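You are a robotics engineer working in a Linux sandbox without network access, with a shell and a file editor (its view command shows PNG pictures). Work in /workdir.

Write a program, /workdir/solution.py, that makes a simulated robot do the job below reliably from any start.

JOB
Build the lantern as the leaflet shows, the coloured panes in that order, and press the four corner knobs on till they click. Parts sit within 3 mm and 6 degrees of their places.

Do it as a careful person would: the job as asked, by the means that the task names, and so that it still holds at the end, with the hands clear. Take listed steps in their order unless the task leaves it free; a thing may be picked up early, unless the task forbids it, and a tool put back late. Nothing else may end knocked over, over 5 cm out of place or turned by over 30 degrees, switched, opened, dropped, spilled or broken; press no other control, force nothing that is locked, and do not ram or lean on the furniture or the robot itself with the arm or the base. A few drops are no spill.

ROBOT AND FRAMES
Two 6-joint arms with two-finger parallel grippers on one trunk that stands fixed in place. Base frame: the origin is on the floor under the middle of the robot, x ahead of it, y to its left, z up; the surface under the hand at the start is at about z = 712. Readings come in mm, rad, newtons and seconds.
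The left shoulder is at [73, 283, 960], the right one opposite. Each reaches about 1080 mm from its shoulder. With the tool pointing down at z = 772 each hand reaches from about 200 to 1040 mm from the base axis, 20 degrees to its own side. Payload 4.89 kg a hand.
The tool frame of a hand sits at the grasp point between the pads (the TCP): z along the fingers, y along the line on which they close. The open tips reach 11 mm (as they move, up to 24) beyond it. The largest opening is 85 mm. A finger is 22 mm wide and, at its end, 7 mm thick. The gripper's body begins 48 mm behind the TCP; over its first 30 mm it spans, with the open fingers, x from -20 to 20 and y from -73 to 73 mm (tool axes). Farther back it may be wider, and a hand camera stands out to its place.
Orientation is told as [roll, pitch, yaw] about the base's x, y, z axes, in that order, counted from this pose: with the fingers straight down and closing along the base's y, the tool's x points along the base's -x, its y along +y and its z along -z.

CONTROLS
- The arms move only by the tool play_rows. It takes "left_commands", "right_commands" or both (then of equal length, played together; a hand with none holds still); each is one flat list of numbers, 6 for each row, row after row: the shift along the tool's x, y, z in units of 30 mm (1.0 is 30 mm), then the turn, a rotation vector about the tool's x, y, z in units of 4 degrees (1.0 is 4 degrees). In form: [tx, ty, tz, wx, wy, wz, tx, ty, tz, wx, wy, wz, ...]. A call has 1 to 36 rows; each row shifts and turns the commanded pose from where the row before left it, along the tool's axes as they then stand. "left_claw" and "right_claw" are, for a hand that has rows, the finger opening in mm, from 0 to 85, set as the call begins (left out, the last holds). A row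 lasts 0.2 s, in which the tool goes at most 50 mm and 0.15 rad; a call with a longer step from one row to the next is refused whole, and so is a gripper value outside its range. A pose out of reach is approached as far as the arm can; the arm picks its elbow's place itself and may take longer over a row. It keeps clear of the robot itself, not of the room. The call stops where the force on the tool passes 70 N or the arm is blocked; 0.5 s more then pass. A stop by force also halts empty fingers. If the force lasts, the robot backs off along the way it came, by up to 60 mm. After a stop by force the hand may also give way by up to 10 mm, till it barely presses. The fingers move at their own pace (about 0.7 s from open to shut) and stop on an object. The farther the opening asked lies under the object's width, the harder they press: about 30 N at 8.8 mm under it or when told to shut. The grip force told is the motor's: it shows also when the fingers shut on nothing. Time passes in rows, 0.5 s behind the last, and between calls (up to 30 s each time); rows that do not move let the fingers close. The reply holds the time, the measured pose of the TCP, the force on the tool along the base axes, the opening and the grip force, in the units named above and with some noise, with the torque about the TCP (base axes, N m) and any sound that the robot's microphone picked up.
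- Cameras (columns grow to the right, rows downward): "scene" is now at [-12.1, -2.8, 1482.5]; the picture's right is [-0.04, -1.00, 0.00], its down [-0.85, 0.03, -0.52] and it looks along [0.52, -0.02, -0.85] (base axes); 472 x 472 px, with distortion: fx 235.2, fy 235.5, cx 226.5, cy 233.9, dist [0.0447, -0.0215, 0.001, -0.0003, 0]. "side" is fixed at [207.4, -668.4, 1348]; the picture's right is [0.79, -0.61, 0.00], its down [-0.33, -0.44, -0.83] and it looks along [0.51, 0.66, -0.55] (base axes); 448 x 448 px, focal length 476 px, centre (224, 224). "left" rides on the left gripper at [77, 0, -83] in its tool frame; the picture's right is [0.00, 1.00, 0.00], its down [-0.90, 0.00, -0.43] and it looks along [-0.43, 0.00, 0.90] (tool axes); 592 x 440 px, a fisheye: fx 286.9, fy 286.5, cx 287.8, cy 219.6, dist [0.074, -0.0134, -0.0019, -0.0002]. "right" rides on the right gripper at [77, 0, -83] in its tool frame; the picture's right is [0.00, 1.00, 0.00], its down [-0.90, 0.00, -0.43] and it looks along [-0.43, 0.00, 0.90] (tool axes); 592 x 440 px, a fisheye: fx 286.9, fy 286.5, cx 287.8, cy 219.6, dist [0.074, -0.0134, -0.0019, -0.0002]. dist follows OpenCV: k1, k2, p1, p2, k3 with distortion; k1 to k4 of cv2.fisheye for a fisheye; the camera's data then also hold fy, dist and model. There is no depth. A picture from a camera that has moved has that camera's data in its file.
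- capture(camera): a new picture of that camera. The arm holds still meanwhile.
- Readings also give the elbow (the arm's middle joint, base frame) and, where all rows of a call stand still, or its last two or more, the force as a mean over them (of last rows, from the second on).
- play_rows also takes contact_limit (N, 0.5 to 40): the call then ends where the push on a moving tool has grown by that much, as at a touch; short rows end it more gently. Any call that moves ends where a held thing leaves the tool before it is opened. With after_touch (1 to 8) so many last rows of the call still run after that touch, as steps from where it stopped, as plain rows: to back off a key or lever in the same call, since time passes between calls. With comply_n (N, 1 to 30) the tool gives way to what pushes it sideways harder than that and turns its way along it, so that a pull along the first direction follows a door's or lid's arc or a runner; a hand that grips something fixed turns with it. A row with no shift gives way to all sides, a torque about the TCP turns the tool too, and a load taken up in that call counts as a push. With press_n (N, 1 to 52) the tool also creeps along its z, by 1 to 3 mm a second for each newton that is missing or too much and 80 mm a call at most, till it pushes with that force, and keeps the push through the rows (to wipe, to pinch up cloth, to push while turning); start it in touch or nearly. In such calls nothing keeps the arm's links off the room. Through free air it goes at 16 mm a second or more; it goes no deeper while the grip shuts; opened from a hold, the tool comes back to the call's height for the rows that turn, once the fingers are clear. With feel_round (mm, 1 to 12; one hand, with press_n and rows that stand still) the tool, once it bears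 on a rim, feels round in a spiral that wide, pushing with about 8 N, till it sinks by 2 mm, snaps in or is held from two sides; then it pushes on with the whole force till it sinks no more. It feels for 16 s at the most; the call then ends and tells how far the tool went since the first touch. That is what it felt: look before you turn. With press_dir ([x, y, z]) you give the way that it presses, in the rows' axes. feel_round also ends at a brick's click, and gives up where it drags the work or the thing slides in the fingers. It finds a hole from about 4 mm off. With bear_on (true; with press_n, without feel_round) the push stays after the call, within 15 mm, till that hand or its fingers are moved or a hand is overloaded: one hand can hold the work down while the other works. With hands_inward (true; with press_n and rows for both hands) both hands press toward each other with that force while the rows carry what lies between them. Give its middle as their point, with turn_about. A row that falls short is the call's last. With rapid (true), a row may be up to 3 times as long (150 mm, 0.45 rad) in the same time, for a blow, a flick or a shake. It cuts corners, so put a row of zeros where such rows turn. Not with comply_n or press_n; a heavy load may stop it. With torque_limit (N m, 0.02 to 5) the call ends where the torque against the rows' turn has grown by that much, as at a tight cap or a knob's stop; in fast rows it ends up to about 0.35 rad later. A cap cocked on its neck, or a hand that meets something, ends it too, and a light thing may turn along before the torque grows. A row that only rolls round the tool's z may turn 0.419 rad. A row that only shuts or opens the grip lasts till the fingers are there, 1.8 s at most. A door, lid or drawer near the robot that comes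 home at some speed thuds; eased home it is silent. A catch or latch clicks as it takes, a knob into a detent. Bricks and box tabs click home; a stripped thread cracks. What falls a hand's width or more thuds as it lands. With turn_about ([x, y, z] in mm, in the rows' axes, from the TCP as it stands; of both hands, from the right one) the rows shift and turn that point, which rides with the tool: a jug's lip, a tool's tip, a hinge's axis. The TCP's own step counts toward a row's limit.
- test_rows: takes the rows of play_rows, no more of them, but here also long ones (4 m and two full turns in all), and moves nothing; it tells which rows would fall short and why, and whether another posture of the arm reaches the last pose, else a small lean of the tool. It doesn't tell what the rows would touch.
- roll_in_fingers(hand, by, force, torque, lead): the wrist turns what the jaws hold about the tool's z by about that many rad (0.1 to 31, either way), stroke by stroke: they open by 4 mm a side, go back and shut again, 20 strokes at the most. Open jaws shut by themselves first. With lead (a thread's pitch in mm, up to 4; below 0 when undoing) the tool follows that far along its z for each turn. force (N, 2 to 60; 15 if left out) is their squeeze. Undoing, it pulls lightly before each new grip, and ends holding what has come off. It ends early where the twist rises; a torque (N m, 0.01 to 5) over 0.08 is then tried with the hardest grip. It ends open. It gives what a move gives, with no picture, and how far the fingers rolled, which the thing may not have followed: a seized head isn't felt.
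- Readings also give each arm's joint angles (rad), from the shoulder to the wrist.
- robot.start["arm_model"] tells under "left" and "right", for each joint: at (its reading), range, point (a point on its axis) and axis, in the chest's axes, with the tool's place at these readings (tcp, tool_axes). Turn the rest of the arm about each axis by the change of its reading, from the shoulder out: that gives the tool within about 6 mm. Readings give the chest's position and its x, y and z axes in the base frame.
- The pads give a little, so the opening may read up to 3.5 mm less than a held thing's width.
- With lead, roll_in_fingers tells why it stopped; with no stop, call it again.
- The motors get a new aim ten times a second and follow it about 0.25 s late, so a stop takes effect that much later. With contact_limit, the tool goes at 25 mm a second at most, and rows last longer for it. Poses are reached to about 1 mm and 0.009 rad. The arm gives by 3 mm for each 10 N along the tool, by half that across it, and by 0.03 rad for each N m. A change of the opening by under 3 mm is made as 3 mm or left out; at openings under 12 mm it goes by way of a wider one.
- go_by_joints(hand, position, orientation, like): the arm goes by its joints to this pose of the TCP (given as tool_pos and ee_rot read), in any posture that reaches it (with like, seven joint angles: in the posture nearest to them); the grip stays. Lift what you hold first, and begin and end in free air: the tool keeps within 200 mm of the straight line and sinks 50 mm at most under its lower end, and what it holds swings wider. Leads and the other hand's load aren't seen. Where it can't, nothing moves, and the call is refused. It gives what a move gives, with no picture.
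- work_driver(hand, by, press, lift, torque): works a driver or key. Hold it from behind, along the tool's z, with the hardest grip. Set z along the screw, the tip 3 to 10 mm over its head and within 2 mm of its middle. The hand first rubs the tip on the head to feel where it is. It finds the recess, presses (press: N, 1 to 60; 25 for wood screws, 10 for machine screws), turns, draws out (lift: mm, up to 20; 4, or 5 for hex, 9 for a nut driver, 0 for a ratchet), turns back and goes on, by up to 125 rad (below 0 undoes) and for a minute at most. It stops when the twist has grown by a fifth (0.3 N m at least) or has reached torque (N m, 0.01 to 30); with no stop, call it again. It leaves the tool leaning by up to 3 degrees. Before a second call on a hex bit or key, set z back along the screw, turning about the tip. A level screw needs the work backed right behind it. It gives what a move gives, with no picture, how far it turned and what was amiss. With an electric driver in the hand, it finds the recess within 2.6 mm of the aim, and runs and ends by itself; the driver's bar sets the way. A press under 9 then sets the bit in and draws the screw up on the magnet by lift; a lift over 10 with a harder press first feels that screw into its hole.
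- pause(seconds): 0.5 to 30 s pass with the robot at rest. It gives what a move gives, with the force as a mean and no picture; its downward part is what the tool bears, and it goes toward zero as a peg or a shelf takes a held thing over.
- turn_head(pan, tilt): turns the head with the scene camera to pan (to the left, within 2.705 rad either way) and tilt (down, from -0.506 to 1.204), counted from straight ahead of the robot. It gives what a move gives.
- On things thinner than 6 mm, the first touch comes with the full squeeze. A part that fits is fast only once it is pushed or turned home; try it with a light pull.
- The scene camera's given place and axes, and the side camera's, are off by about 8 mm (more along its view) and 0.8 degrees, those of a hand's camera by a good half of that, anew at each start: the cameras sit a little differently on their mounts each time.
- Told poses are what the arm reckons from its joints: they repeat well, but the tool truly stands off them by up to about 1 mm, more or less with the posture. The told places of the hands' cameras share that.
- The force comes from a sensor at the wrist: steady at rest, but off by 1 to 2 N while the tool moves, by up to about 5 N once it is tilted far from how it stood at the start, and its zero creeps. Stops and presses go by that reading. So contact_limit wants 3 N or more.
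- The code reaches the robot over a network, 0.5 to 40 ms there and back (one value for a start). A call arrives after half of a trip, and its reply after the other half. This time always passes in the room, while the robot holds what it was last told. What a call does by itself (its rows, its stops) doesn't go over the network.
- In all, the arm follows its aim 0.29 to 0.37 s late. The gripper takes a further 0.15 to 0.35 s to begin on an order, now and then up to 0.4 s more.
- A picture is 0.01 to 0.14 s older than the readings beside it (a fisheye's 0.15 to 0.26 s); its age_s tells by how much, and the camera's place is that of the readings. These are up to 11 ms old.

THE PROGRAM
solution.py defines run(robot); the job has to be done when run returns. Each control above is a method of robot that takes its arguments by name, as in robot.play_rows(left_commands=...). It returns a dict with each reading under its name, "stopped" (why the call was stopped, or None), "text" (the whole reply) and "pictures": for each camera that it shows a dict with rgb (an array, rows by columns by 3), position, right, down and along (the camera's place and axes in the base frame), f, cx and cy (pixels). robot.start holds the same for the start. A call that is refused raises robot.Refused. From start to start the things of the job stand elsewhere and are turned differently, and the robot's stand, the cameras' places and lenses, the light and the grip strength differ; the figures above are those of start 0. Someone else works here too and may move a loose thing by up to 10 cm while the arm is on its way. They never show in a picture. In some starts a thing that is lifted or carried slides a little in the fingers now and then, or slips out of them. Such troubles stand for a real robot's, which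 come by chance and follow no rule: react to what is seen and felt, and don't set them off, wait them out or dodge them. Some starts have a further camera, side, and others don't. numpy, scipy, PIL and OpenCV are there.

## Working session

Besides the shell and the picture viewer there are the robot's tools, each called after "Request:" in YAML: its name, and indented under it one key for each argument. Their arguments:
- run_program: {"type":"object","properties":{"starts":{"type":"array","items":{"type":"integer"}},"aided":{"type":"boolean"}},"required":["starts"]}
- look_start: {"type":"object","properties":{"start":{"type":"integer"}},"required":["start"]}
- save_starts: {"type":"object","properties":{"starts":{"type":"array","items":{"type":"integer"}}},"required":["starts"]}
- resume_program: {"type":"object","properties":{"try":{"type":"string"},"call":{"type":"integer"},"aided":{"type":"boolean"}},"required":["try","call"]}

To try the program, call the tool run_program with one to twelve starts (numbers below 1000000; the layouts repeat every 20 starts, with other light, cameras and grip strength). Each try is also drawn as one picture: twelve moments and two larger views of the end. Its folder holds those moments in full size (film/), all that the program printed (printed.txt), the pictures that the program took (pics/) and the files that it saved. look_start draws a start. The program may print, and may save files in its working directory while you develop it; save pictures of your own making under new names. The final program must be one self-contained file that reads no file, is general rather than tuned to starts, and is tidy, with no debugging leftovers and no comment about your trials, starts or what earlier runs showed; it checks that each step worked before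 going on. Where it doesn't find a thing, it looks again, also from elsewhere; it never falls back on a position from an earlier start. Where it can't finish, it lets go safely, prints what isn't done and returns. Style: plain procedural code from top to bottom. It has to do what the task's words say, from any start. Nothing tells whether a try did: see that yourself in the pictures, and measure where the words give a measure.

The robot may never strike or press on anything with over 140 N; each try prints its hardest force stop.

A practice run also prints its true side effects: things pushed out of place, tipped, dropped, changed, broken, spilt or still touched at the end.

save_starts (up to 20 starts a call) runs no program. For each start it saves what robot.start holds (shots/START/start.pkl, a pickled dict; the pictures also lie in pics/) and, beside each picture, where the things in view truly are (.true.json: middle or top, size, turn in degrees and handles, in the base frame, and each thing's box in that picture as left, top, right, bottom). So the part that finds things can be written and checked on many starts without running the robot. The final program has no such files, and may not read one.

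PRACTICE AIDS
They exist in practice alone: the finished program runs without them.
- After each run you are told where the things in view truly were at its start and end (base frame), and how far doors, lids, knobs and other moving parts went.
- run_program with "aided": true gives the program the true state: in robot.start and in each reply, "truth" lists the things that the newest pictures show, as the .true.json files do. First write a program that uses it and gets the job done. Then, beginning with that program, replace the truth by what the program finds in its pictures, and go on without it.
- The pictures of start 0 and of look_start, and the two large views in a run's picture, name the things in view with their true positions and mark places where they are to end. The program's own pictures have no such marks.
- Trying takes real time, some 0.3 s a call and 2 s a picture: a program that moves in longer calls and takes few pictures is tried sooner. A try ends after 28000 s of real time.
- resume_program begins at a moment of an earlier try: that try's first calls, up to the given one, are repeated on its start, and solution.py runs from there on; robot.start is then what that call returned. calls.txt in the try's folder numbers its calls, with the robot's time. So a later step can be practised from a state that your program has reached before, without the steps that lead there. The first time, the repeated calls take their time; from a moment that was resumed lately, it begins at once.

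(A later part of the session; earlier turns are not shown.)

View /workdir/view/a.png

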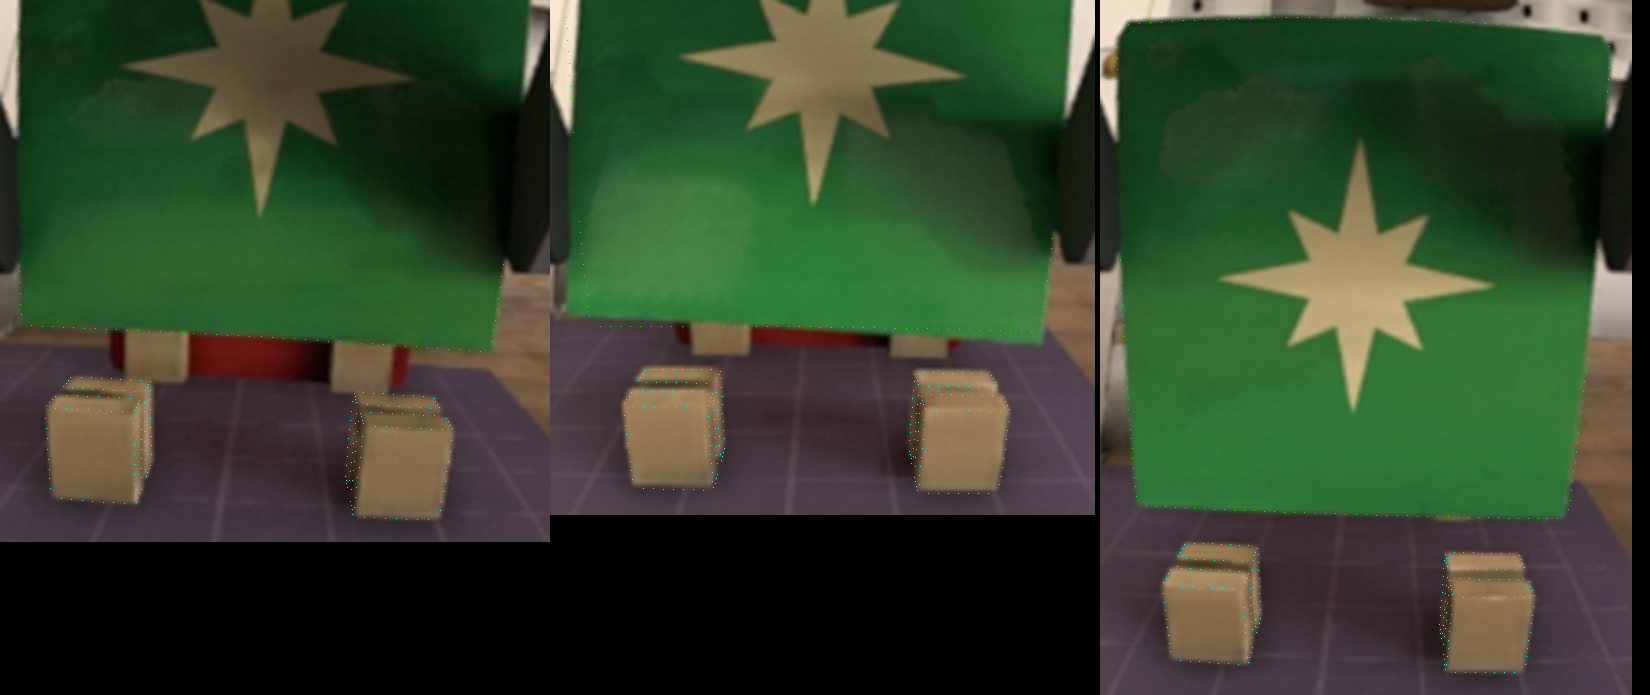

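```bash
cd /workdir && ls src dev && wc -l src/* && cat src/70_handle.py
```

```text
dev:
build.sh
col1.py
col2.py
corr0_left.npy
corr0_right.npy
devlib.py
droptest.py
ed.py
exp1.py
exp2.py
exp20.py
exp3.py
exp4.py
exp5.py
exp6.py
exp7.py
exp8.py
explib.py
f.sh
final.py
final_v1.py
final_v2.py
final_v3.py
final_v4.py
hook.py
inject.py
mc.py
mont.py
mounts.pkl
mounts2.pkl
o1.py
o10.py
o11.py
o12.py
o13.py
o14.py
o15.py
o16.py
o17.py
o18.py
o19.py
o2.py
o20.py
o21.py
o22.py
o23.py
o24.py
o25.py
o26.py
o27.py
o28.py
o29.py
o3.py
o30.py
o31.py
o4.py
o5.py
o6.py
o7.py
o8.py
o9.py
off.py
probes.py
replay.py
resume.sh
resume2.sh
resume3.sh
src_v4
sum.py
t1.py
t2.py
t3.py
t4.py
t5.py
vis.py

src:
10_head.py
20_shapes.py
30_camera.py
40_motion.py
50_find.py
55_plan.py
60_survey.py
70_handle.py
80_steps.py
   111 src/10_head.py
   232 src/20_shapes.py
   268 src/30_camera.py
   104 src/40_motion.py
   382 src/50_find.py
   222 src/55_plan.py
   170 src/60_survey.py
   618 src/70_handle.py
   114 src/80_steps.py
  2221 total
# ---------------------------------------------------------------- measuring

def measure_loose(views, part, reach, any_way_up=False):
    """Measures a part that is not yet built in; tells whether it is really there.

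    It is taken to have stayed about where it was, unless the pictures clearly show otherwise.
    A pane may tip over within its rack's play, which from above looks much like a shift.
    """
    starts = similar_poses(part) + (fallen_poses(part.kind, centre_of(part)[:3, 3]) if any_way_up else [])
    racked = part.kind == "pane" and part.holder is not None
    if racked:
        best_pose(views, part, [part.pose], [pose(roll=lean) for lean in spread_of(6, 0.25)], world.parts)
    stayed = refine(views, part) + 0.08, part.pose
    moved = home_in(views, part, starts, reach) - 0.12 * racked, part.pose
    score, part.pose = max(stayed, moved, key=lambda result: result[0])
    note(' loose', part.name, [stayed[0], moved[0]], P(part.pose), tilt_of(part.pose))
    return score > 0.38 or match(views, part, world.parts) > 0.6


def longest_slide(part, grasp):
    """How far a part can slide towards the tips from where it was gripped before it leaves the pads."""
    x, y, z = carry(grasp.first, part_points(part.kind)).T
    pinched = (np.abs(x) < 14) & (np.abs(y) > grasp.grip.width / 2 - 2)
    return min(22, fingertip(grasp.grip.width) - z[pinched].min(initial=fingertip(grasp.grip.width) - 4))


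def measure_held(view, part, grasp):
    """Measures how a part sits in the fingers now; tells whether it is still there.

    It is taken to have slid towards the tips at most, unless the picture clearly shows more.
    """
    before, pivot = part.pose, grasp.centre
    give = np.array({"light": (0.7, 0.5, 0.7, 2, 2, 0.1), "knob": (0.3, 0.3, 0.6, 0.7, 0.7, 0.1),
                     "roof": (0.7, 0.5, 0.7, 1.5, 1.5, 3)}.get(part.kind, (0.5, 0.3, 0.6, 0.4, 0.4, 0.4)))
    twists = spread_of(12 if part.kind == "roof" else 0, 2)
    starts = turns_of(before, twists) + turns_of(grasp.first, twists)
    slid = (0,), (0,), 1, 0
    pitches = spread_of(39, 3) if part.kind == "roof" else spread_of(15, 1.5)
    swung = spread_of(4, 1), pitches, 3, 0.25 if part.kind == "knob" else 0.08
    results = []
    for across, swings, slack, handicap in (slid, swung):
        slides = shifts(across, (0,), np.arange(-3, longest_slide(part, grasp), slack / 2))
        moves = np.array([slide @ pose(pitch=swing) for slide in slides for swing in swings])
        best_pose([view], part, starts, pivot @ moves @ inverse(pivot))
        distance = np.linalg.norm(step_between(before @ pivot, part.pose @ pivot)[:3])
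        unmoved = distance < 1.8 and part.kind != "roof" and slack == 1
        fit([view], [loose([part], slack * give, before if unmoved else None, pivot)], spans=(4, 3, 2, 2, 2))
        results.append((match([view], part) - handicap, part.pose))
    score, part.pose = max(results, key=lambda result: result[0])
    score *= min(1.0, tint_share([view], part) / 0.4)
    if score < 0.2:
        part.pose = before
    note(' held', part.name, round(score, 2), [r[0] for r in results], D(inverse(grasp.tool) @ pivot, part.pose @ pivot))
    return width_of(grasp.hand) > grasp.grip.shut + (0.7 if score < 0.4 else 0.3)


def measure_fixture(view, fixture):
    """Measures an empty holder, or the base and all that is built on it in one."""
    before = fixture.pose
    if fixture.built:
        parts, level = built_parts(), at_height(upright(before), BOARD_Z + BASE_HEIGHT - 0.5)
    else:
        parts, level = [fixture], None
        best_pose([view], fixture, [before], shifts(spread_of(4, 1), spread_of(4, 1)), world.parts)
    fit([view], [loose(parts, (1.0, 1.0, 0.7, 0.15, 0.15, 0.4), level)], world.parts, spans=(4, 3, 2, 2))
    note(' lantern', D(before, parts[0].pose), P(parts[0].pose), [round(match([view], part, world.parts), 2) for part in parts])


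# ---------------------------------------------------------------- taking a part

def nudge(hand, x=0.0, y=0.0, z=0.0, step=5.0, **options):
    return move(hand, shifted(world.aim[hand], x, y, z), step, **options)


def line_up(hand, goal, **options):
    """Moves to a pose and takes out what is left sideways, in the whole millimetres that the arm can do."""
    if not move(hand, goal, 5, **options):
        return False
    miss = np.round(goal[:2, 3] - tool_of(hand)[:2, 3])
    return not miss.any() or nudge(hand, *miss)


def hover_over(part, goals):
    """Brings a hand above a part, measures the part from there and returns a grasp that suits it, or None."""
    for _ in range(3):
        grasp, planned_for = plan(part, goals), part.pose
        if grasp is None:
            return None
        note('take', part.name, grasp.hand, round(grasp.cost, 1), P(resting(part) @ grasp.tool @ TOOL_DOWN), '->', P(goals[grasp.goal] @ grasp.tool @ TOOL_DOWN))
        call_up(grasp.hand)
        if not travel(grasp.hand, raised(resting(part) @ grasp.tool, 65), grasp.grip.opening):
            return None
        grasp.views, fallen = [look(grasp.hand)], has_fallen(part)
        keep(part.name + '_h', grasp.views[0])
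        there = measure_loose(grasp.views, part, 8, part.kind == "knob" and not part.studied)
        if not there or has_fallen(part) != fallen:
            return None
        change = step_between(planned_for, part.pose)
        if np.linalg.norm(change[:3]) < 8 and np.linalg.norm(change[3:]) < np.radians(8):
            return grasp
    return None


def straddle(hand, tool):
    """Gets the wide open fingers round a pane that is hardly narrower than they are apart.

    One finger goes down beside it first and pushes it along, while the other comes down over the far edge.
    """
    finger = pose(carry(tool, (0, 42.6, fingertip(85))), yaw_of(tool))

    def stance(aside, lean, up):
        return finger @ pose((0, aside, up), roll=-lean) @ inverse(finger) @ tool

    move(hand, stance(3, 6, 6), 3)
    move(hand, stance(3, 6, -4), 0.8, contact_limit=4)
    floor = carry(tool_of(hand), (0, 42.6, fingertip(85)))[2] - finger[2, 3]
    note('  straddle', floor, force_on(hand))
    for aside, lean in ((-2, 6), (-3, 3), (-4, 1), (-5, 0)):
        move(hand, stance(aside, lean, floor + 0.7), 1, contact_limit=20)
        note('  straddle', D(tool, tool_of(hand)), force_on(hand))
    nudge(hand, z=-2, step=0.5, contact_limit=10)
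    note('  straddle', D(tool, tool_of(hand)), force_on(hand))


def lift_out(part):
    """Lifts a part that was just gripped. A post that leans in a hole is righted first, or it would lift the base."""
    hand, tenon = part.hand, part.pose @ pose((0, 0, 3 - TENON))
    if part.kind == "post" and 4 < tilt_of(tool_of(hand) @ tenon) < 30:
        move(hand, upright(tool_of(hand) @ tenon) @ inverse(tenon), 1, contact_limit=12)
        note('  righted', P(tool_of(hand) @ part.pose), force_on(hand))
    nudge(hand, z=26, step=4)


def take(part, goals):
    """Picks a part up in a way that suits one of the goals; returns the grasp, or None if it was not taken."""
    grasp = hover_over(part, goals)
    if grasp is None:
        return None
    hand, grip = grasp.hand, grasp.grip
    barely_fits = grip.width == grip.opening
    move(hand, raised(resting(part) @ grasp.tool, 62))
    if move(hand, raised(resting(part) @ grasp.tool, 14 if barely_fits else 12), 5, rest=1, contact_limit=8):
        views = grasp.views + [look(hand)]
        keep(part.name + '_g', views[1])
        if (evidence(views[1:], part) > 0.15 and measure_loose(views, part, 3)) or has_fallen(part):
            tool = resting(part) @ grasp.tool
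            if barely_fits:
                straddle(hand, tool)
            else:
                line_up(hand, raised(tool, 6))
                if not move(hand, raised(world.aim[hand], tool[2, 3] - world.aim[hand][2, 3]), 2, contact_limit=6):
                    nudge(hand, z=1)
            x, _, z = carry(inverse(tool_of(hand)), tool[:3, 3])
            width = set_claw(hand, grip.shut, 4)
            note(' gripped', width, world.reply[hand + "_finger_force"], force_on(hand), x, z)
            if abs(width - grip.width + 0.5) < 2.5:
                grasp.origin, grasp.holder = resting(part), part.holder
                if part.holder and part.kind != "frame":
                    part.holder.pose = at_height(grasp.origin, part.holder.pose[2, 3])
                grasp.first = pose((x, 0, z)) @ inverse(grasp.tool)
                part.hand, part.holder, part.pose, part.grasp = hand, None, grasp.first, grasp
                lift_out(part)
                return grasp
            set_claw(hand, grip.opening)
    move(hand, raised(world.aim[hand], 65), 20)
    return None


# ---------------------------------------------------------------- placing a part

# How far above its seat a part begins to enter, and how far off it may be there.
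SEATS = {"post": (TENON, 0.5), "light": (4, 1.2), "pane": (POST_HEIGHT, 0.6), "frame": (16, 1.8), "knob": (7, 0.7),
         "roof": (PLUG, 1.0), "rack": (18, 0.7)}


def offset_from(goal, part):
    """How far a held part is from a goal, along the axes of the base frame."""
    return (tool_of(part.hand) @ part.pose)[:3, 3] - goal[:3, 3]


def bring_over(part, grasp, fixture, seat, entry):
    """Carries a part to just above its seat, measuring both on the way; tells whether it is still held."""
    hand = grasp.hand
    travel(hand, shifted(fixture.pose @ seat @ grasp.tool, z=entry + 34))
    for height in (entry + 14, entry + 4):
        view = look(hand)
        there = measure_held(view, part, grasp)
        keep(part.name + '_a', view)
        if not there:
            return False
        measure_fixture(view, fixture)
        move(hand, shifted(fixture.pose @ seat @ inverse(part.pose), z=height), 5, rest=1, contact_limit=6)
    return True


def feel_in(part, goal, entry, play, tries):
    """Lowers a held part until it has entered its seat, trying the likeliest places round the measured one."""
    hand = part.hand
    errors = np.array(block(spread_of(3.5, 0.14), spread_of(3.5, 0.14), (0,)))
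    along, across = (errors @ tool_of(hand)[:3, :2]).T
    errors, steps = errors[:, :2], np.array(block(range(-5, 6), range(-5, 6), (0,)))[:, :2]
    belief = np.exp(-(along / 0.7) ** 2 - (across / 0.5) ** 2)
    belief += 0.04 * np.exp(-(along / 2.0) ** 2 - (across / 1.2) ** 2)

    def fits(place):
        return np.exp(-(np.abs(errors - place).max(axis=1) / (play + 0.15)) ** 3)

    move(hand, shifted(goal @ inverse(part.pose), z=entry + 2.5), 5, contact_limit=6)
    for _ in range(tries):
        here = offset_from(goal, part)
        step = max(steps, key=lambda step: belief @ fits(here[:2] + step))
        if step.any():
            nudge(hand, *step)
        nudge(hand, z=entry - 5 - here[2], step=0.8, contact_limit=5)
        if entry - 3.5 < offset_from(goal, part)[2] < entry - 0.8:
            note('  half', offset_from(goal, part) - (0, 0, entry))
            nudge(hand, z=entry - 5 - offset_from(goal, part)[2], step=0.8, contact_limit=9)
        reached = offset_from(goal, part)
        note('  probe', step, reached - (0, 0, entry), force_on(hand), D(goal, tool_of(hand) @ part.pose)[3:])
        if reached[2] < entry - 3.2:
            return True
        belief *= 1 - 0.95 * fits(reached[:2])
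        nudge(hand, z=3)
    return False


def slide_home(part, goal):
    """Lowers a part that has entered its seat until it bears; tells whether it is down, or will settle once let go.

    Where it binds on the last stretch, the hand gives way sideways. Higher up that would lever the posts apart.
    """
    hand = part.hand
    for limit in (8, 10, 14):
        if offset_from(goal, part)[2] > 6:
            nudge(hand, z=4 - offset_from(goal, part)[2], step=3, contact_limit=limit)
        nudge(hand, z=-offset_from(goal, part)[2] - 12, step=1, contact_limit=limit - 4)
        note(' seated', offset_from(goal, part), force_on(hand))
        if offset_from(goal, part)[2] < {"pane": 7, "knob": 4.2}.get(part.kind, 2.2):
            return True
        if offset_from(goal, part)[2] > 20:
            return False
        push = force_on(hand)[:2]
        nudge(hand, *np.sign(push) * (np.abs(push) > 2.5), z=1)
    return part.kind == "pane"


def let_go(part, grasp, lost=False):
    """Opens the hand and draws it back. A part that was lost is expected on the ground below."""
    part.pose, part.hand = tool_of(grasp.hand) @ part.pose, None
    if lost:
        part.pose = shifted(part.pose, z=-gap_under(part.kind, part.pose))
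    set_claw(grasp.hand, grasp.grip.opening)
    nudge(grasp.hand, z=50, step=15, rest=1)


def insert(part, grasp, fixture, seat):
    """Brings a held part into its seat on the base or in a holder and lets go; tells whether it got there.

    The hand keeps a part that will not go in.
    """
    entry, play = SEATS[part.kind if fixture.built else fixture.kind]
    for tries in (5, 16):
        if not bring_over(part, grasp, fixture, seat, entry):
            note('LOST', part.name, width_of(grasp.hand))
            let_go(part, grasp, lost=True)
            return False
        goal = fixture.pose @ seat
        if feel_in(part, goal, entry, play, tries) and (slide_home(part, goal) or not fixture.built):
            let_go(part, grasp)
            return True
        nudge(grasp.hand, z=entry + 10 - offset_from(goal, part)[2], step=4)
    return False


def set_down(part, grasp, goal):
    """Lowers a held part onto a place until it touches, and lets go; of a post by degrees, or it would topple."""
    hand = grasp.hand
    travel(hand, shifted(goal @ grasp.tool, z=20))
    held = measure_held(look(hand), part, grasp)
    if held:
        move(hand, shifted(goal @ inverse(part.pose), z=12), 5, contact_limit=4)
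        nudge(hand, z=-26, step=1.2, contact_limit=4)
        for slack in (-5, -2, 1.2) if part.kind == "post" else ():
            set_claw(hand, grasp.grip.width + slack)
    note('  down', offset_from(goal, part), force_on(grasp.hand), tilt_of(tool_of(hand) @ part.pose))
< truncated lines 384-391 >
...eights = height_maps(part)[1]
    rings = [np.array(circle(radius, 1, count=40)) for radius in range(1, 100, 7)]
    spots = carry(world.board, block(range(-115, 60, 25), range(-325, 326, 25), (0,)))
    rooms = np.array([7 * sum(itertools.takewhile(bool, (headroom(heights, spot + ring) > 0 for ring in rings)))
                      for spot in spots])
    chosen = []
    for index in np.argsort(0.12 * np.hypot(spots[:, 0] - 540, spots[:, 1]) - rooms, kind="stable"):
        if rooms[index] > 20 and all(np.linalg.norm(spots[index] - other) > 60 for other in chosen):
            chosen.append(spots[index])
    places = [rested(part.kind, spot, pose(yaw=heading) @ attitude)
              for spot in chosen[:6] for heading in range(0, 360, 30)]
    outlines = [carry(place, part_points(part.kind)) for place in places]
    return [shifted(place, z=7) for place, points in zip(places, outlines)
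            if headroom(heights, points) > -1 and inside_board(points).min() > 5]


def tipped_to(part, angle):
    """A part's attitude after it is tipped the shortest way to an angle from upright."""
    heading = np.degrees(np.arctan2(part.pose[1, 2], part.pose[0, 2]))
    return pose(pitch=angle - tilt_of(part.pose)) @ pose(yaw=-heading) @ part.pose


def move_to(part, places):
    """Takes a part and sets it down at one of some places."""
    if grasp := take(part, places):
        set_down(part, grasp, places[grasp.goal])


def relay(part, places, goals):
    """Carries a part to one of some places from which it can go on to one of its goals; tells whether there is one."""
    ways = pickups(part)
    for place in places if ways else ():
        if plan(part, [place], ways):
            known, part.pose = part.pose, shifted(place, z=-7)
            onward = plan(part, goals)
            part.pose = known
            if onward:
                note('relay', part.name, P(place))
                move_to(part, [place])
                return True
    return False


def small_parts():
    return [part for part in world.parts if part.kind in ("knob", "light", "roof") and not part.built]


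def clear_away(part):
    """Moves a part to a clear place just as it lies; tells whether it can be taken there."""
    places = clear_places(part, part.pose)
    if not plan(part, places):
        return False
    note('room', part.name)
    move_to(part, places)
    look_again(part)
    return True


def make_room(part):
    """Moves a small loose part that lies close beside a part out of the way; tells whether there is one."""
    others = sorted(small_parts(), key=lambda other: apart(other.pose, centre_of(part)))
    return any(other is not part and apart(other.pose, centre_of(part)) < 80 and clear_away(other) for other in others)


def stages(way, spacing):
    return np.linspace(0 * way, way, int(np.linalg.norm(way) / spacing) + 2)[1:]


def ways_out(points, heights):
    """Level shifts along which nothing is in the way of a part's points, those to the least crowded places first.

    What leans on the leaflet may have to go a long way along it.
    """
    crowding, leaflet = cv2.GaussianBlur(np.minimum(heights - TABLE_Z, 110), (0, 0), 15), the("leaflet").pose
    ways = [way for length in (15, 30, 55) for way in np.array(circle(length, 0, count=16))]
    behind, aside, _ = carry(inverse(leaflet), points).T
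    if np.any((behind > 115) & (np.abs(aside) < 209)):
        ways += [(place - aside.mean()) * leaflet[:3, 1] for place in (-265, -160, 160, 265)]

    def snags(shift):
        return under(heights, points + shift) > points[:, 2] + 2

    ways = [way for way in ways if all(np.mean(snags(stage) & ~snags(0)) < 0.01 for stage in stages(way, 8))]
    return sorted(ways, key=lambda way: under(crowding, points + way).mean() + world.random.normal(0, 2))


def pushing_poses(points, way, heights):
    """Poses of a hand whose shut fingertips stand on the ground just behind a part's points, to push them some way."""
    ahead, pads = pose(points.mean(axis=0), np.degrees(np.arctan2(way[1], way[0]))), np.vstack(gripper_solids(0)[:2])
    along, aside, _ = carry(inverse(ahead), points).T
    for lane in np.ptp(aside) * np.array([0, 0.08, -0.08, 0.16, -0.16]):
        in_lane = np.abs(aside - lane) < 12
        rear = along[in_lane].min()
        top = points[in_lane & (along < rear + 12), 2].max()
        for turn, lean in itertools.product(QUARTERS, (0, 8, -8, 16, -16, 30, -30)):
            tips = pose(carry(ahead, (rear - 18, lane, 0)), yaw_of(ahead) + turn, lean)
            tool = tips @ TOOL_DOWN @ pose((0, 0, -fingertip(0)))
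            tool = shifted(tool, z=1 - headroom(heights, carry(tool, pads)))
            if top - carry(tool, pads)[:, 2].min() > min(4, np.ptp(points[:, 2]) / 4):
                yield tool


def shove(part):
    """Pushes a part that no grasp reaches towards more room, with the shut fingertips; tells whether it can."""
    maps, all_maps, fist = height_maps(part), height_maps(), hand_points(0)
    points = carry(part.pose, part_points(part.kind))
    for way in ways_out(points, maps[0]):
        stroke = way + 9 * unit(way)
        options = []
        for tool, hand in itertools.product(pushing_poses(points, way, maps[0]), HANDS):
            cost = effort(hand, tool, fist, all_maps, 50)
            if cost < np.inf:
                cost += max(effort(hand, shifted(tool, *stage), fist, maps, 50) for stage in stages(stroke, 12))
            if cost < np.inf:
                options.append((cost, hand, tool))
        if options:
            _, hand, tool = min(options, key=lambda option: option[0])
            note('shove', part.name, hand, way, P(tool @ TOOL_DOWN))
            call_up(hand)
            if travel(hand, shifted(tool, z=20), 0):
                nudge(hand, z=-24, step=1.5, contact_limit=4)
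                move(hand, shifted(tool_of(hand), z=0.4))
                nudge(hand, *stroke, step=3, contact_limit=10)
                note('  shoved', D(tool, tool_of(hand)), force_on(hand))
                nudge(hand, *-5 * unit(way))
                nudge(hand, z=40, step=10)
                part.pose = shifted(part.pose, *way)
            return True
    return False


def will_be_hemmed_in(part):
    """Whether a hand could hardly get at a part any more beside the finished lantern."""
    known, lantern = world.parts, new_part("frame", shifted(the("base").pose, z=POST_HEIGHT + KNOB[-1][1]))
    world.parts = [other for other in known if other.kind not in ("post", "pane", "frame")] + [lantern]
    hemmed_in = apart(part.pose, lantern.pose) < 170 and len(pickups(part)) < 6
    world.parts = known
    return hemmed_in


def put_back(part, grasp):
    """Stands a held pane in a free rack, and sets any other part, or a pane that no rack takes, on the board."""
    racks = [grasp.holder] if grasp.holder else free_holders("pane")
    if part.kind == "pane" and racks:
        insert(part, grasp, racks[0], np.eye(4))
    if part.hand:
        put_aside(part, grasp)


def put_aside(part, grasp):
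    """Sets a held part down on the board just as it is held."""
    maps, points = height_maps(), hand_points(grasp.grip.opening)
    places = clear_places(part, tool_of(grasp.hand) @ part.pose) + [grasp.origin]
    set_down(part, grasp, min(places, key=lambda place: effort(grasp.hand, place @ grasp.tool, points, maps, 50)))


def right_up(part):
    """Stands a fallen part up, or else lays it where and how that can be done next; tells whether there is a way."""
    if part.kind == "pane":
        seats = turns_of(np.eye(4), HALVES) + turns_of(pose((0, 0, PANE_HEIGHT), roll=180), HALVES)
        choices = list(itertools.product(free_holders("pane"), seats))
        goals = [rack.pose @ seat for rack, seat in choices]
        if plan(part, goals):
            grasp = take(part, goals)
            if grasp and not insert(part, grasp, *choices[grasp.goal]) and part.hand:
                put_aside(part, grasp)
            return True
    else:
        for angle in {"post": (0,), "roof": (0, 18, 35)}.get(part.kind, (0, 18)):
            goals = clear_places(part, tipped_to(part, angle))
            if plan(part, goals):
                move_to(part, goals)
                return True
    if relay(part, clear_places(part, tipped_to(part, TIPPED[part.kind][0][0])), goals):
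        return True
    if relay(part, clear_places(part, part.pose), clear_places(part, tipped_to(part, 86))):
        return True
    note('NOWAY', part.name, P(part.pose))
    return make_room(part) or shove(part)


# ---------------------------------------------------------------- building a part in

def sits_right(hand, part, seat):
    """Whether a part that was let go is seen on its seat, from the hand's place or from two more.

    If it is not, finds out where it is.
    """
    base, let_go_at, views = the("base"), part.pose, []
    middle = carry(base.pose @ seat, np.mean(LOOKS[part.kind].core, axis=0))
    for swing in (None, 60, -60):
        view = look(hand) if swing is None else look_at(hand, middle, bearing(hand, middle) + swing, 930, ahead=24)
        if view:
            views.append(view)
            if swing is not None:
                measure_fixture(view, base)
            part.pose, part.built = base.pose @ seat, True
            fit([view], [loose([part], (1, 1, 1, 1, 1, 2))], world.parts)
            score, miss = evidence([view], part), step_between(base.pose @ seat, part.pose)
            note(' check', part.name, round(score, 2), D(base.pose @ seat, part.pose))
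            keep(part.name + '_c', view)
            part.pose, part.built = base.pose @ seat, score > 0.4 and np.linalg.norm(miss[:3]) < 2.5
            if part.built:
                return True
    part.pose = let_go_at
    if not measure_loose(views, part, 9):
        look_again(part)
    return False


def stands_true(view, post):
    """Whether a picture shows a built post upright in its hole."""
    seat = post.pose
    fit([view], [loose([post], (1, 1, 1, 1, 1, 2))], world.parts)
    ends = (0, 0, 0), (0, 0, POST_HEIGHT)
    score, miss = evidence([view], post), np.linalg.norm(carry(post.pose, ends) - carry(seat, ends), axis=1).max()
    note('  stands', P(seat)[:2], score, miss)
    post.pose = seat
    return score > 0.5 and miss < 3.5


def find_strayed(views, post):
    """Looks for a post that is not seen upright in its hole, first leaning in it; one that has moved is loose."""
    seat = post.pose
    starts = [seat] + [seat @ pose((0, 0, lean / 2), heading, lean) @ pose(yaw=-heading)
                       for lean in (5, 10, 15, 20) for heading in range(0, 360, 20)]
    score = home_in(views, post, starts, 3)
    note('STRAYED', score, P(seat), P(post.pose))
    post.built = score > 0.3 and tilt_of(post.pose) < 5 and np.linalg.norm(step_between(seat, post.pose)[:3]) < 4
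    if post.built:
        post.pose = seat
    elif score < 0.45:
        look_again(post)


def check_posts():
    """Makes sure, from up to three sides, that the posts still stand."""
    base, views = the("base"), []
    doubted = [part for part in built_parts() if part.kind == "post"]
    hand, middle = min(HANDS, key=lambda hand: apart(world.aim[hand], base.pose)), carry(base.pose, (0, 0, 60))
    for swing in (0, 60, -60):
        if doubted and (view := look_at(hand, middle, bearing(hand, middle) + swing, 930, ahead=24)):
            views.append(view)
            keep('posts', view)
            measure_fixture(view, base)
            doubted = [post for post in doubted if not stands_true(view, post)]
    for post in doubted if views else ():
        find_strayed(views, post)


def has_clicked():
    return world.sounds.rfind("snap") > world.sounds.rfind("pop")


def press_knob(knob):
    """Presses a knob down with the shut fingertips, harder and harder; tells whether it clicked."""
    top = carry(knob.pose, (0, 0, KNOB[-1][1]))
    stances = [(hand, pose(top, bearing(hand, top), -lean) @ TOOL_DOWN @ pose((0, 0, -fingertip(0))))
               for lean in (0, 8, 16) for hand in sorted(HANDS, key=lambda hand: apart(world.aim[hand], knob.pose))]
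    hand, tool = min(stances, key=lambda stance: max(MAX_STRETCH, stretch(stance[0], shifted(stance[1], z=25))))
    call_up(hand)
    for _ in range(2):
        if travel(hand, shifted(tool, z=25), 0):
            line_up(hand, shifted(tool, z=7), rest=2, contact_limit=8)
            nudge(hand, z=-12, step=1, contact_limit=4)
            for force in (12, 20, 28, 36, 44, 52):
                nudge(hand, rest=5, press_n=force, press_dir=(-tool[2, :3]).tolist())
                note('  press', force, tool_of(hand)[:3, 3] - tool[:3, 3], force_on(hand))
                if has_clicked():
                    break
            nudge(hand, z=25, step=8)
        if has_clicked():
            return True
    return False


def feels_wrong(part, grasp):
    """Whether a knob that was taken to stand is too narrow or too wide in the fingers for that."""
    return part.kind == "knob" and world.setbacks < 6 and abs(width_of(grasp.hand) - grasp.grip.width + 0.4) > 0.8


def build_in(part, seats):
    """Takes an upright part to one of some seats; tells whether it sits there, or else finds out where it is."""
    goals, world.sounds = [the("base").pose @ seat for seat in seats], ""
    if not plan(part, goals):
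        relayed = part.kind != "pane" and relay(part, clear_places(part, tipped_to(part, 0)), goals)
        if relayed or not make_room(part):
            if world.setbacks and not (relayed or part.holder):
                shove(part)
            look_again(part)
        return False
    grasp = take(part, goals)
    if grasp and not feels_wrong(part, grasp) and insert(part, grasp, the("base"), seats[grasp.goal]):
        part.built = sits_right(grasp.hand, part, seats[grasp.goal]) and (part.kind != "knob" or press_knob(part))
        return part.built
    if part.hand:
        put_back(part, grasp)
    look_again(part)
    return False


def spare_parts(name):
    return [part for part in parts_named(name) if not part.built]


def install(name, choose):
    """Builds in one part of a name; `choose` names a part and its seats, as poses in the frame of the base."""
    world.misses = []
    for part in filter(will_be_hemmed_in, small_parts() if spare_parts("frame") else ()):
        clear_away(part)
    for attempt in range(20):
        world.setbacks = max(0, attempt - 3)
        if not spare_parts(name):
            search(name)
        if not spare_parts(name):
            raise Unfinished(f"no {name} is to be seen")
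        standing = [part for part in spare_parts(name) if not has_fallen(part)]
        fallen = next((part for part in filter(has_fallen, spare_parts(name)) if right_up(part) or not standing), None)
        if fallen:
            look_again(fallen)
        elif build_in(*choose(standing)):
            return
        note('AGAIN', name)
    raise Unfinished(f"a {name} would not go into its place")
```

```bash
cd /workdir && python3 dev/final.py solution.py && cp solution.py dev/final_v5.py && wc -l solution.py && python3 -c "import ast;ast.parse(open('solution.py').read())" && ls -t tries 2>/dev/null | head -5; ls
```

```text
unused top: {'_', 'run'}
shadows in shifted {'y', 'x'}
shadows in square {'y', 'x'}
shadows in circle {'y', 'x'}
shadows in board_shape {'y', '_', 'x'}
shadows in base_shape {'y', 'x'}
shadows in post_shape {'y', 'x'}
shadows in frame_shape {'y', 'x'}
shadows in pads_shape {'side'}
shadows in surface_points {'_'}
shadows in part_points {'point'}
shadows in new_part {'name'}
shadows in gripper_solids {'side'}
shadows in camera_pose {'_'}
shadows in bearing {'y', 'x', 'point'}
shadows in wrist_joints {'side', 'y', '_', 'x'}
shadows in parts_named {'name'}
shadows in the {'name'}
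shadows in is_missing {'name'}
shadows in tint {'name'}
shadows in patches {'name'}
shadows in turn_to_grooves {'y', '_', 'x'}
shadows in coloured_poses {'name'}
shadows in home_in {'_'}
shadows in holder_of {'name'}
shadows in candidates {'name'}
shadows in stray_patches {'name'}
shadows in find_close {'_', 'name'}
shadows in hand_points {'point'}
shadows in height_maps {'_'}
shadows in grasps_of {'point', '_', 'x'}
shadows in park {'_'}
shadows in calibrate {'_'}
shadows in survey {'y', 'name', 'x'}
shadows in add_missing {'name'}
shadows in nearest_hand {'point'}
shadows in inspect {'name'}
shadows in search {'_', 'name'}
shadows in longest_slide {'y', 'x'}
shadows in nudge {'y', 'x'}
shadows in hover_over {'_'}
shadows in take {'_', 'x'}
shadows in feel_in {'_'}
shadows in ways_out {'_'}
shadows in pushing_poses {'_'}
shadows in shove {'_'}
shadows in press_knob {'_'}
shadows in spare_parts {'name'}
shadows in install {'name'}
shadows in vacant {'name'}
shadows in next_post {'y', '_', 'x'}
shadows in next_knob {'y', 'x'}
shadows in build {'_', 'name'}
shadows in look_over {'_'}
shadows in run {'name'}
2180 lines; over 120: 0 over 130: 0 max 120
2179 solution.py
__pycache__
dev
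pics
runs
shots
solution.py
src
start0
truth_list.py
view
```

Request:
save_starts:
  starts: [0]

```text
shots/0: start.pkl, pics/000_scene.true.json, pics/000_right.true.json, pics/000_left.true.json, pics/000_side.true.json
```

```bash
cd /workdir && cat src/10_head.py src/30_camera.py
```

```text
"""Builds the lantern kit in the leaflet's order: posts, tea light, panes, top frame, knobs, roof.

Parts are found by colour in the hand cameras' pictures and measured by fitting their edges.
Each one is taken, measured again in the fingers together with its seat, eased in by touch and
checked. Lengths are in mm, angles in degrees, and poses are 4 x 4 matrices in the base frame.
"""
import itertools
from collections import Counter, namedtuple
from functools import lru_cache
from types import SimpleNamespace

import cv2
import numpy as np
from scipy.optimize import least_squares, linear_sum_assignment
from scipy.spatial import ConvexHull, cKDTree
from scipy.spatial.transform import Rotation

HANDS = ("left", "right")
TABLE_Z = 712.0
BOARD_Z = TABLE_Z + 6.0
UP_HIGH = BOARD_Z + 85          # a loose part whose middle is higher than this lies on top of the lantern
TOOL_DOWN = np.diag([-1.0, 1.0, -1.0, 1.0])
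ROW_UNITS = np.array([30.0] * 3 + [np.radians(4)] * 3)
WRIST_TO_TOOL, WRIST_OFFSET, WRIST_LINK = 242.0, 134.0, 100.0
WRIST_ROLL = 155.0              # usable turn of the last joint, either way
MAX_STRETCH = 795.0             # shoulder to wrist with the elbow still well bent
SHOULDER_ROOM = 285.0           # a wrist stays this far from either shoulder's upright axis
TRUNK_ROOM = 210.0              # and this far ahead of the trunk's
MOUNT_SPREAD = np.r_[4.0, 4.0, 7.0, np.radians([1.0, 1.0, 1.0])]

world = SimpleNamespace()


class Unfinished(Exception):
    """A step that cannot be completed."""


# ---------------------------------------------------------------- poses

def pose(position=(0, 0, 0), yaw=0.0, pitch=0.0, roll=0.0):
    matrix = np.eye(4)
    matrix[:3, :3] = Rotation.from_euler("xyz", [roll, pitch, yaw], degrees=True).as_matrix()
    matrix[:3, 3] = position
    return matrix


def small_move(step):
    """The pose for a shift and a rotation vector in radians."""
    matrix = np.eye(4)
    matrix[:3, :3] = Rotation.from_rotvec(step[3:]).as_matrix()
    matrix[:3, 3] = step[:3]
    return matrix


def step_between(a, b):
    """Shift and rotation vector from pose a to pose b, in the axes of a."""
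    change = inverse(a) @ b
    return np.r_[change[:3, 3], Rotation.from_matrix(change[:3, :3]).as_rotvec()]


def inverse(matrix):
    return np.linalg.inv(matrix)


def carry(matrix, points):
    return np.asarray(points, float) @ matrix[:3, :3].T + matrix[:3, 3]


def carry_each(matrices, points):
    return points @ matrices[:, :3, :3].transpose(0, 2, 1) + matrices[:, None, :3, 3]


def shifted(matrix, x=0.0, y=0.0, z=0.0):
    result = matrix.copy()
    result[:3, 3] += (x, y, z)
    return result


def at_height(matrix, z):
    return shifted(matrix, z=z - matrix[2, 3])


def unit(vectors):
    return vectors / (np.linalg.norm(vectors, axis=-1, keepdims=True) + 1e-12)


def wrap(angle, period=360.0):
    return (angle + period / 2) % period - period / 2


def yaw_of(matrix):
    return np.degrees(np.arctan2(-matrix[0, 1], matrix[1, 1]))


def tilt_of(matrix):
    return np.degrees(np.arccos(np.clip(matrix[2, 2], -1, 1)))


def apart(a, b):
    """Level distance between two poses."""
    return float(np.hypot(*(a[:2, 3] - b[:2, 3])))


def upright(matrix):
    return pose(matrix[:3, 3], yaw_of(matrix))


def turns_of(matrix, turns):
    return [matrix @ pose(yaw=turn) for turn in turns]


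# ---------------------------------------------------------------- hand cameras

def camera_pose(picture):
    u, _, v = np.linalg.svd(np.array([picture["right"], picture["down"], picture["along"]]).T)
    matrix = pose(picture["position"])
    matrix[:3, :3] = u @ v
    return matrix


def make_view(hand, picture):
    view = SimpleNamespace(
        hand=hand, rgb=picture["rgb"], flow=None, tints={},
        tool=camera_pose(picture) @ inverse(world.told_mount[hand]),
        focal=np.array([picture["f"], picture["fy"]]), centre=np.array([picture["cx"], picture["cy"]]),
        dist=picture["dist"], fingers=[solid(s) for s in gripper_solids(width_of(hand))])
    develop(view)
    return view


def silhouette(view, bodies=()):
    """A mask of the pixels that show the fingers or some convex bodies, each given by its corners."""
    mask = np.zeros(view.rgb.shape[:2], np.float32)
    for corners in [*(carry(view.tool, piece.corners) for piece in view.fingers), *bodies]:
        cv2.fillConvexPoly(mask, cv2.convexHull(project(view, corners).astype(np.int32)), 1)
    return mask


def board_colour(view, colours):
    """The purple board's colour as a camera last saw it. The grey fingers in its first picture tell its cast."""
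    logs = np.log(colours + 4)
    if view.hand not in world.grey:
        fingers = logs[cv2.erode(silhouette(view), np.ones((31, 31))) > 0]
        world.grey[view.hand] = np.median(fingers - fingers[:, [1]], axis=0) + np.median(fingers[:, 1])
        world.board_colour[view.hand] = np.exp(world.grey[view.hand] + (0.45, 0.35, 0.58)) - 4
    red, green, blue = (logs - world.grey[view.hand]).transpose(2, 0, 1)
    purple = ((red + blue) / 2 - green > 0.09) & (np.abs(blue - red - 0.12) < 0.2) & (green > -0.6)
    if purple.sum() > 3000:
        world.board_colour[view.hand] = np.median(colours[purple], axis=0)
    return world.board_colour[view.hand]


def develop(view):
    """Gives a view its image, brightened if it is dark, and its hues as they are measured in TINTS."""
    colours = cv2.GaussianBlur(view.rgb.astype(np.float32), (0, 0), 0.9)
    board = board_colour(view, colours)
    gain = max(1.0, 60 / float(board[1]))
    red, green, blue = np.log((gain * colours + 4) / (gain * board + 4)).transpose(2, 0, 1)
    view.image = gain * view.rgb.astype(np.float32)
    view.hues = np.dstack([red - green, blue - green, green]).astype(np.float32)


def look(hand):
    return make_view(hand, world.robot.capture(camera=hand)["pictures"][hand])


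def eye(view):
    return view.tool @ world.mount[view.hand]


def project(view, points):
    """Pixels of points given in the base frame."""
    local = carry(inverse(eye(view)), points)
    across = np.hypot(local[..., 0], local[..., 1]) + 1e-9
    angle = np.minimum(np.arctan2(across, local[..., 2]), 1.4)
    radius = angle * np.polyval([*view.dist[::-1], 1.0], angle * angle)
    return view.centre + view.focal * local[..., :2] * (radius / across)[..., None]


def in_picture(view, pixels, border=6):
    size = np.array(view.rgb.shape[1::-1])
    inside = np.all((pixels > border) & (pixels < size - 1 - border), axis=-1)
    return inside & (np.linalg.norm(pixels - view.centre, axis=-1) < 1.1 * view.focal[0] - border)


def sample(image, pixels, method=cv2.INTER_LINEAR):
    """Values of an image at a two-dimensional array of pixels."""
    return cv2.remap(image, pixels.astype(np.float32), None, method, borderMode=cv2.BORDER_REPLICATE)


def hidden(points, origin, solids, place, margin):
    """Which points the solids, grown by a margin, hide from an origin."""
    back = inverse(place)
    origin = carry(back, origin)
    rays = carry(back, points) - origin
    covered = np.zeros(len(points), bool)
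    for piece in solids:
        outside = piece.planes[:, :3] @ origin + piece.planes[:, 3] - margin
        rate = rays @ piece.planes[:, :3].T
        rate[np.abs(rate) < 1e-9] = 1e-9
        reach = -outside / rate
        enter = np.where(rate < 0, reach, 0).max(axis=1)
        leave = np.where(rate > 0, reach, 1).min(axis=1)
        covered |= enter < np.minimum(leave, 1)
    return covered


def place_in(view, part):
    return view.tool @ part.pose if part.hand else part.pose


def in_sight(view, points, part=None, others=()):
    """Which points are in the picture and not behind the fingers, the part itself or other parts."""
    origin = eye(view)[:3, 3]
    seen = in_picture(view, project(view, points))
    if part is None or part.kind != "pads":
        seen &= ~hidden(points, origin, view.fingers, view.tool, 0.8)
    if part is not None:
        seen &= ~hidden(points, origin, SHAPES[part.kind].solids, place_in(view, part), -0.05)
    rays = unit(points - origin)
    for other in others:
        if other is not part and other.hand in (None, view.hand):
            place = place_in(view, other)
            towards = carry(place, middle_of(other.kind)) - origin
            if np.any(towards @ towards - (rays @ towards) ** 2 < (radius_of(other.kind) + 2) ** 2):
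                margin = -0.3 if part is not None and part.built and other.built else 1.0
                seen[seen] = ~hidden(points[seen], origin, SHAPES[other.kind].solids, place, margin)
    return seen


# ---------------------------------------------------------------- fitting shapes to edges

def outline(view, part, others):
    """Visible edge points of a part in its own frame, with their normals in the picture."""
    model, place = SHAPES[part.kind], place_in(view, part)
    origin = carry(inverse(place), eye(view)[:3, 3])
    shows = np.einsum("nfk,nk->nf", model.facets, origin - model.points).prod(axis=1) < 0
    points, tangents = model.points[shows], model.tangents[shows]
    seen = in_sight(view, carry(place, points), part, others)
    points, tangents = points[seen], tangents[seen]
    along = unit(project(view, carry(place, points + 0.1 * tangents)) - project(view, carry(place, points)))
    return points, along[:, ::-1] * (1, -1)


def nearest_edges(view, pixels, normals, span):
    """Offset along the normal to the best edge within a span of pixels, and that edge's contrast."""
    steps = np.arange(-span - 1.5, span + 1.6, 0.5)
    line = pixels[:, None] + steps[None, :, None] * normals[:, None]
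    aside = normals[:, None, ::-1] * (1, -1)
    profile = sum(sample(view.image, line + k * aside, cv2.INTER_CUBIC) for k in (-1, 0, 1)) / 3
    slope = np.linalg.norm(profile[:, 4:] + profile[:, 3:-1] - profile[:, 1:-3] - profile[:, :-4], axis=2) / 3
    before, here, after = slope[:, :-2], slope[:, 1:-1], slope[:, 2:]
    offsets = steps[3:-3] + 0.25 * (before - after) / np.minimum(before - 2 * here + after, -1e-6)
    merit = np.sqrt(here) * ((here >= before) & (here > after)) * np.exp(-(steps[3:-3] / span) ** 2)
    best = np.arange(len(pixels)), merit.argmax(axis=1)
    found = merit[best] > 0
    return np.where(found, offsets[best], 0), np.where(found, here[best], 0)


def crowded(pixels, normals):
    """Which edge points have a parallel edge so close that the two blur into one."""
    pairs = cKDTree(pixels).query_pairs(3.0, output_type="ndarray")
    a, b = pairs.T
    gap = np.abs(np.sum((pixels[a] - pixels[b]) * normals[a], axis=1))
    close = (np.abs(np.sum(normals[a] * normals[b], axis=1)) > 0.95) & (gap > 0.9) & (gap < 2.6)
    return np.isin(np.arange(len(pixels)), pairs[close])


def edge_equations(view, part, others, span):
    """The part's edge points, how their offsets in the picture change as they move, the offsets and weights."""
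    points, normals = outline(view, part, others)
    spots = carry(place_in(view, part), points)
    if len(spots) == 0:
        return spots, spots, np.zeros(0), np.zeros(0)
    pixels = project(view, spots)
    offsets, contrast = nearest_edges(view, pixels, normals, span)
    pulls = np.stack([np.sum((project(view, spots + 0.01 * axis) - pixels) * normals, axis=1) / 0.01
                      for axis in np.eye(3)], 1)
    weights = contrast ** 2 / (contrast ** 2 + 36) / (1 + (offsets / (0.25 * span)) ** 2) ** 2
    return spots, pulls, offsets, weights * np.where(crowded(pixels, normals), 0.15, 1.0)


def levers(frame, spots, pulls):
    local = pulls @ frame[:3, :3]
    return np.c_[local, np.cross(carry(inverse(frame), spots), local)]


def loose(parts, spread, expected=None, pivot=np.eye(4)):
    """A rigid group for fit(): its first part is expected at a pose, give or take a spread.

    The spread is in mm and degrees along the axes of the pivot, a frame that rides on that part.
    """
    expected = parts[0].pose if expected is None else expected
    spread = np.r_[spread[:3], np.radians(spread[3:])]
    return SimpleNamespace(parts=parts, expected=expected @ pivot, pivot=pivot, spread=spread)


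def move_together(parts, new_pose):
    change = new_pose @ inverse(parts[0].pose)
    for part in parts:
        part.pose = change @ part.pose


def fit(views, groups, others=(), spans=(5, 4, 3, 2, 2, 2), mount_too=False):
    """Moves groups of parts, and the camera on its mount if asked, until their edges lie on the pictures'."""
    hand = views[0].hand
    spreads = [group.spread for group in groups] + [MOUNT_SPREAD] * mount_too
    stiffness = np.concatenate(spreads) ** -2.0
    for span in spans:
        strain = [step_between(group.parts[0].pose @ group.pivot, group.expected) for group in groups]
        strain += [step_between(world.mount[hand], world.told_mount[hand])] * mount_too
        matrix, vector = np.diag(stiffness), stiffness * np.concatenate(strain)
        for view, (i, group) in itertools.product(views, enumerate(groups)):
            for part in group.parts:
                spots, pulls, offsets, weights = edge_equations(view, part, others, span)
                rows = np.zeros((len(spots), len(stiffness)))
                rows[:, 6 * i:6 * i + 6] = levers(place_in(view, group.parts[0]) @ group.pivot, spots, pulls)
                if mount_too:
                    rows[:, -6:] = -levers(eye(view), spots, pulls)
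                matrix += rows.T @ (rows * weights[:, None])
                vector += rows.T @ (offsets * weights)
        steps = np.linalg.solve(matrix, vector).reshape(-1, 6)
        for group, step in zip(groups, steps):
            move_together(group.parts, group.parts[0].pose @ group.pivot @ small_move(step) @ inverse(group.pivot))
        if mount_too:
            world.mount[hand] = world.mount[hand] @ small_move(steps[-1])


def edge_flow(view):
    """Per pixel the doubled angle of the colour gradient, as a vector that saturates with contrast."""
    if view.flow is None:
        smooth = cv2.GaussianBlur(view.image, (0, 0), 0.8)
        gx, gy = (cv2.Sobel(smooth, cv2.CV_32F, *order) / 8 for order in ((1, 0), (0, 1)))
        xx, xy, yy = (gx * gx).sum(2), (gx * gy).sum(2), (gy * gy).sum(2)
        view.flow = np.dstack([xx - yy, 2 * xy]) / (xx + yy + 36)[..., None]
    return view.flow


def edge_scores(views, part, moves, others=()):
    """How well the part's edges meet the pictures' (up to 1) after each of some moves in its own frame."""
    total, count = np.zeros(len(moves)), 0
    for view in views:
        points, normals = outline(view, part, others)
        points, normals = points[::len(points) // 250 + 1], normals[::len(points) // 250 + 1]
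        if len(points):
            spots = carry_each(place_in(view, part) @ np.array(moves), points)
            doubled = np.c_[normals[:, 0] ** 2 - normals[:, 1] ** 2, 2 * normals[:, 0] * normals[:, 1]]
            total += np.sum(sample(edge_flow(view), project(view, spots)) * doubled, axis=(1, 2))
            count += len(points)
    return total / max(count, 20)


def match(views, part, others=()):
    return edge_scores(views, part, [np.eye(4)], others)[0]


def spread_of(reach, step):
    return step * np.arange(-round(reach / step), round(reach / step) + 1)


def shifts(xs=(0,), ys=(0,), zs=(0,)):
    moves = np.tile(np.eye(4), (len(xs) * len(ys) * len(zs), 1, 1))
    moves[:, :3, 3] = block(xs, ys, zs)
    return moves


def best_pose(views, part, starts, moves, others=(), by_colour=0.0):
    """Puts the part at the start pose and move that suit the pictures best; returns the score."""
    results = []
    for start in starts:
        part.pose = start
        scores = edge_scores(views, part, moves, others)
        if by_colour:
            scores += by_colour * tint_shares(views, part, moves, others)
        results.append((scores.max(), start @ moves[scores.argmax()]))
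    score, part.pose = max(results, key=lambda result: result[0])
    return score
```

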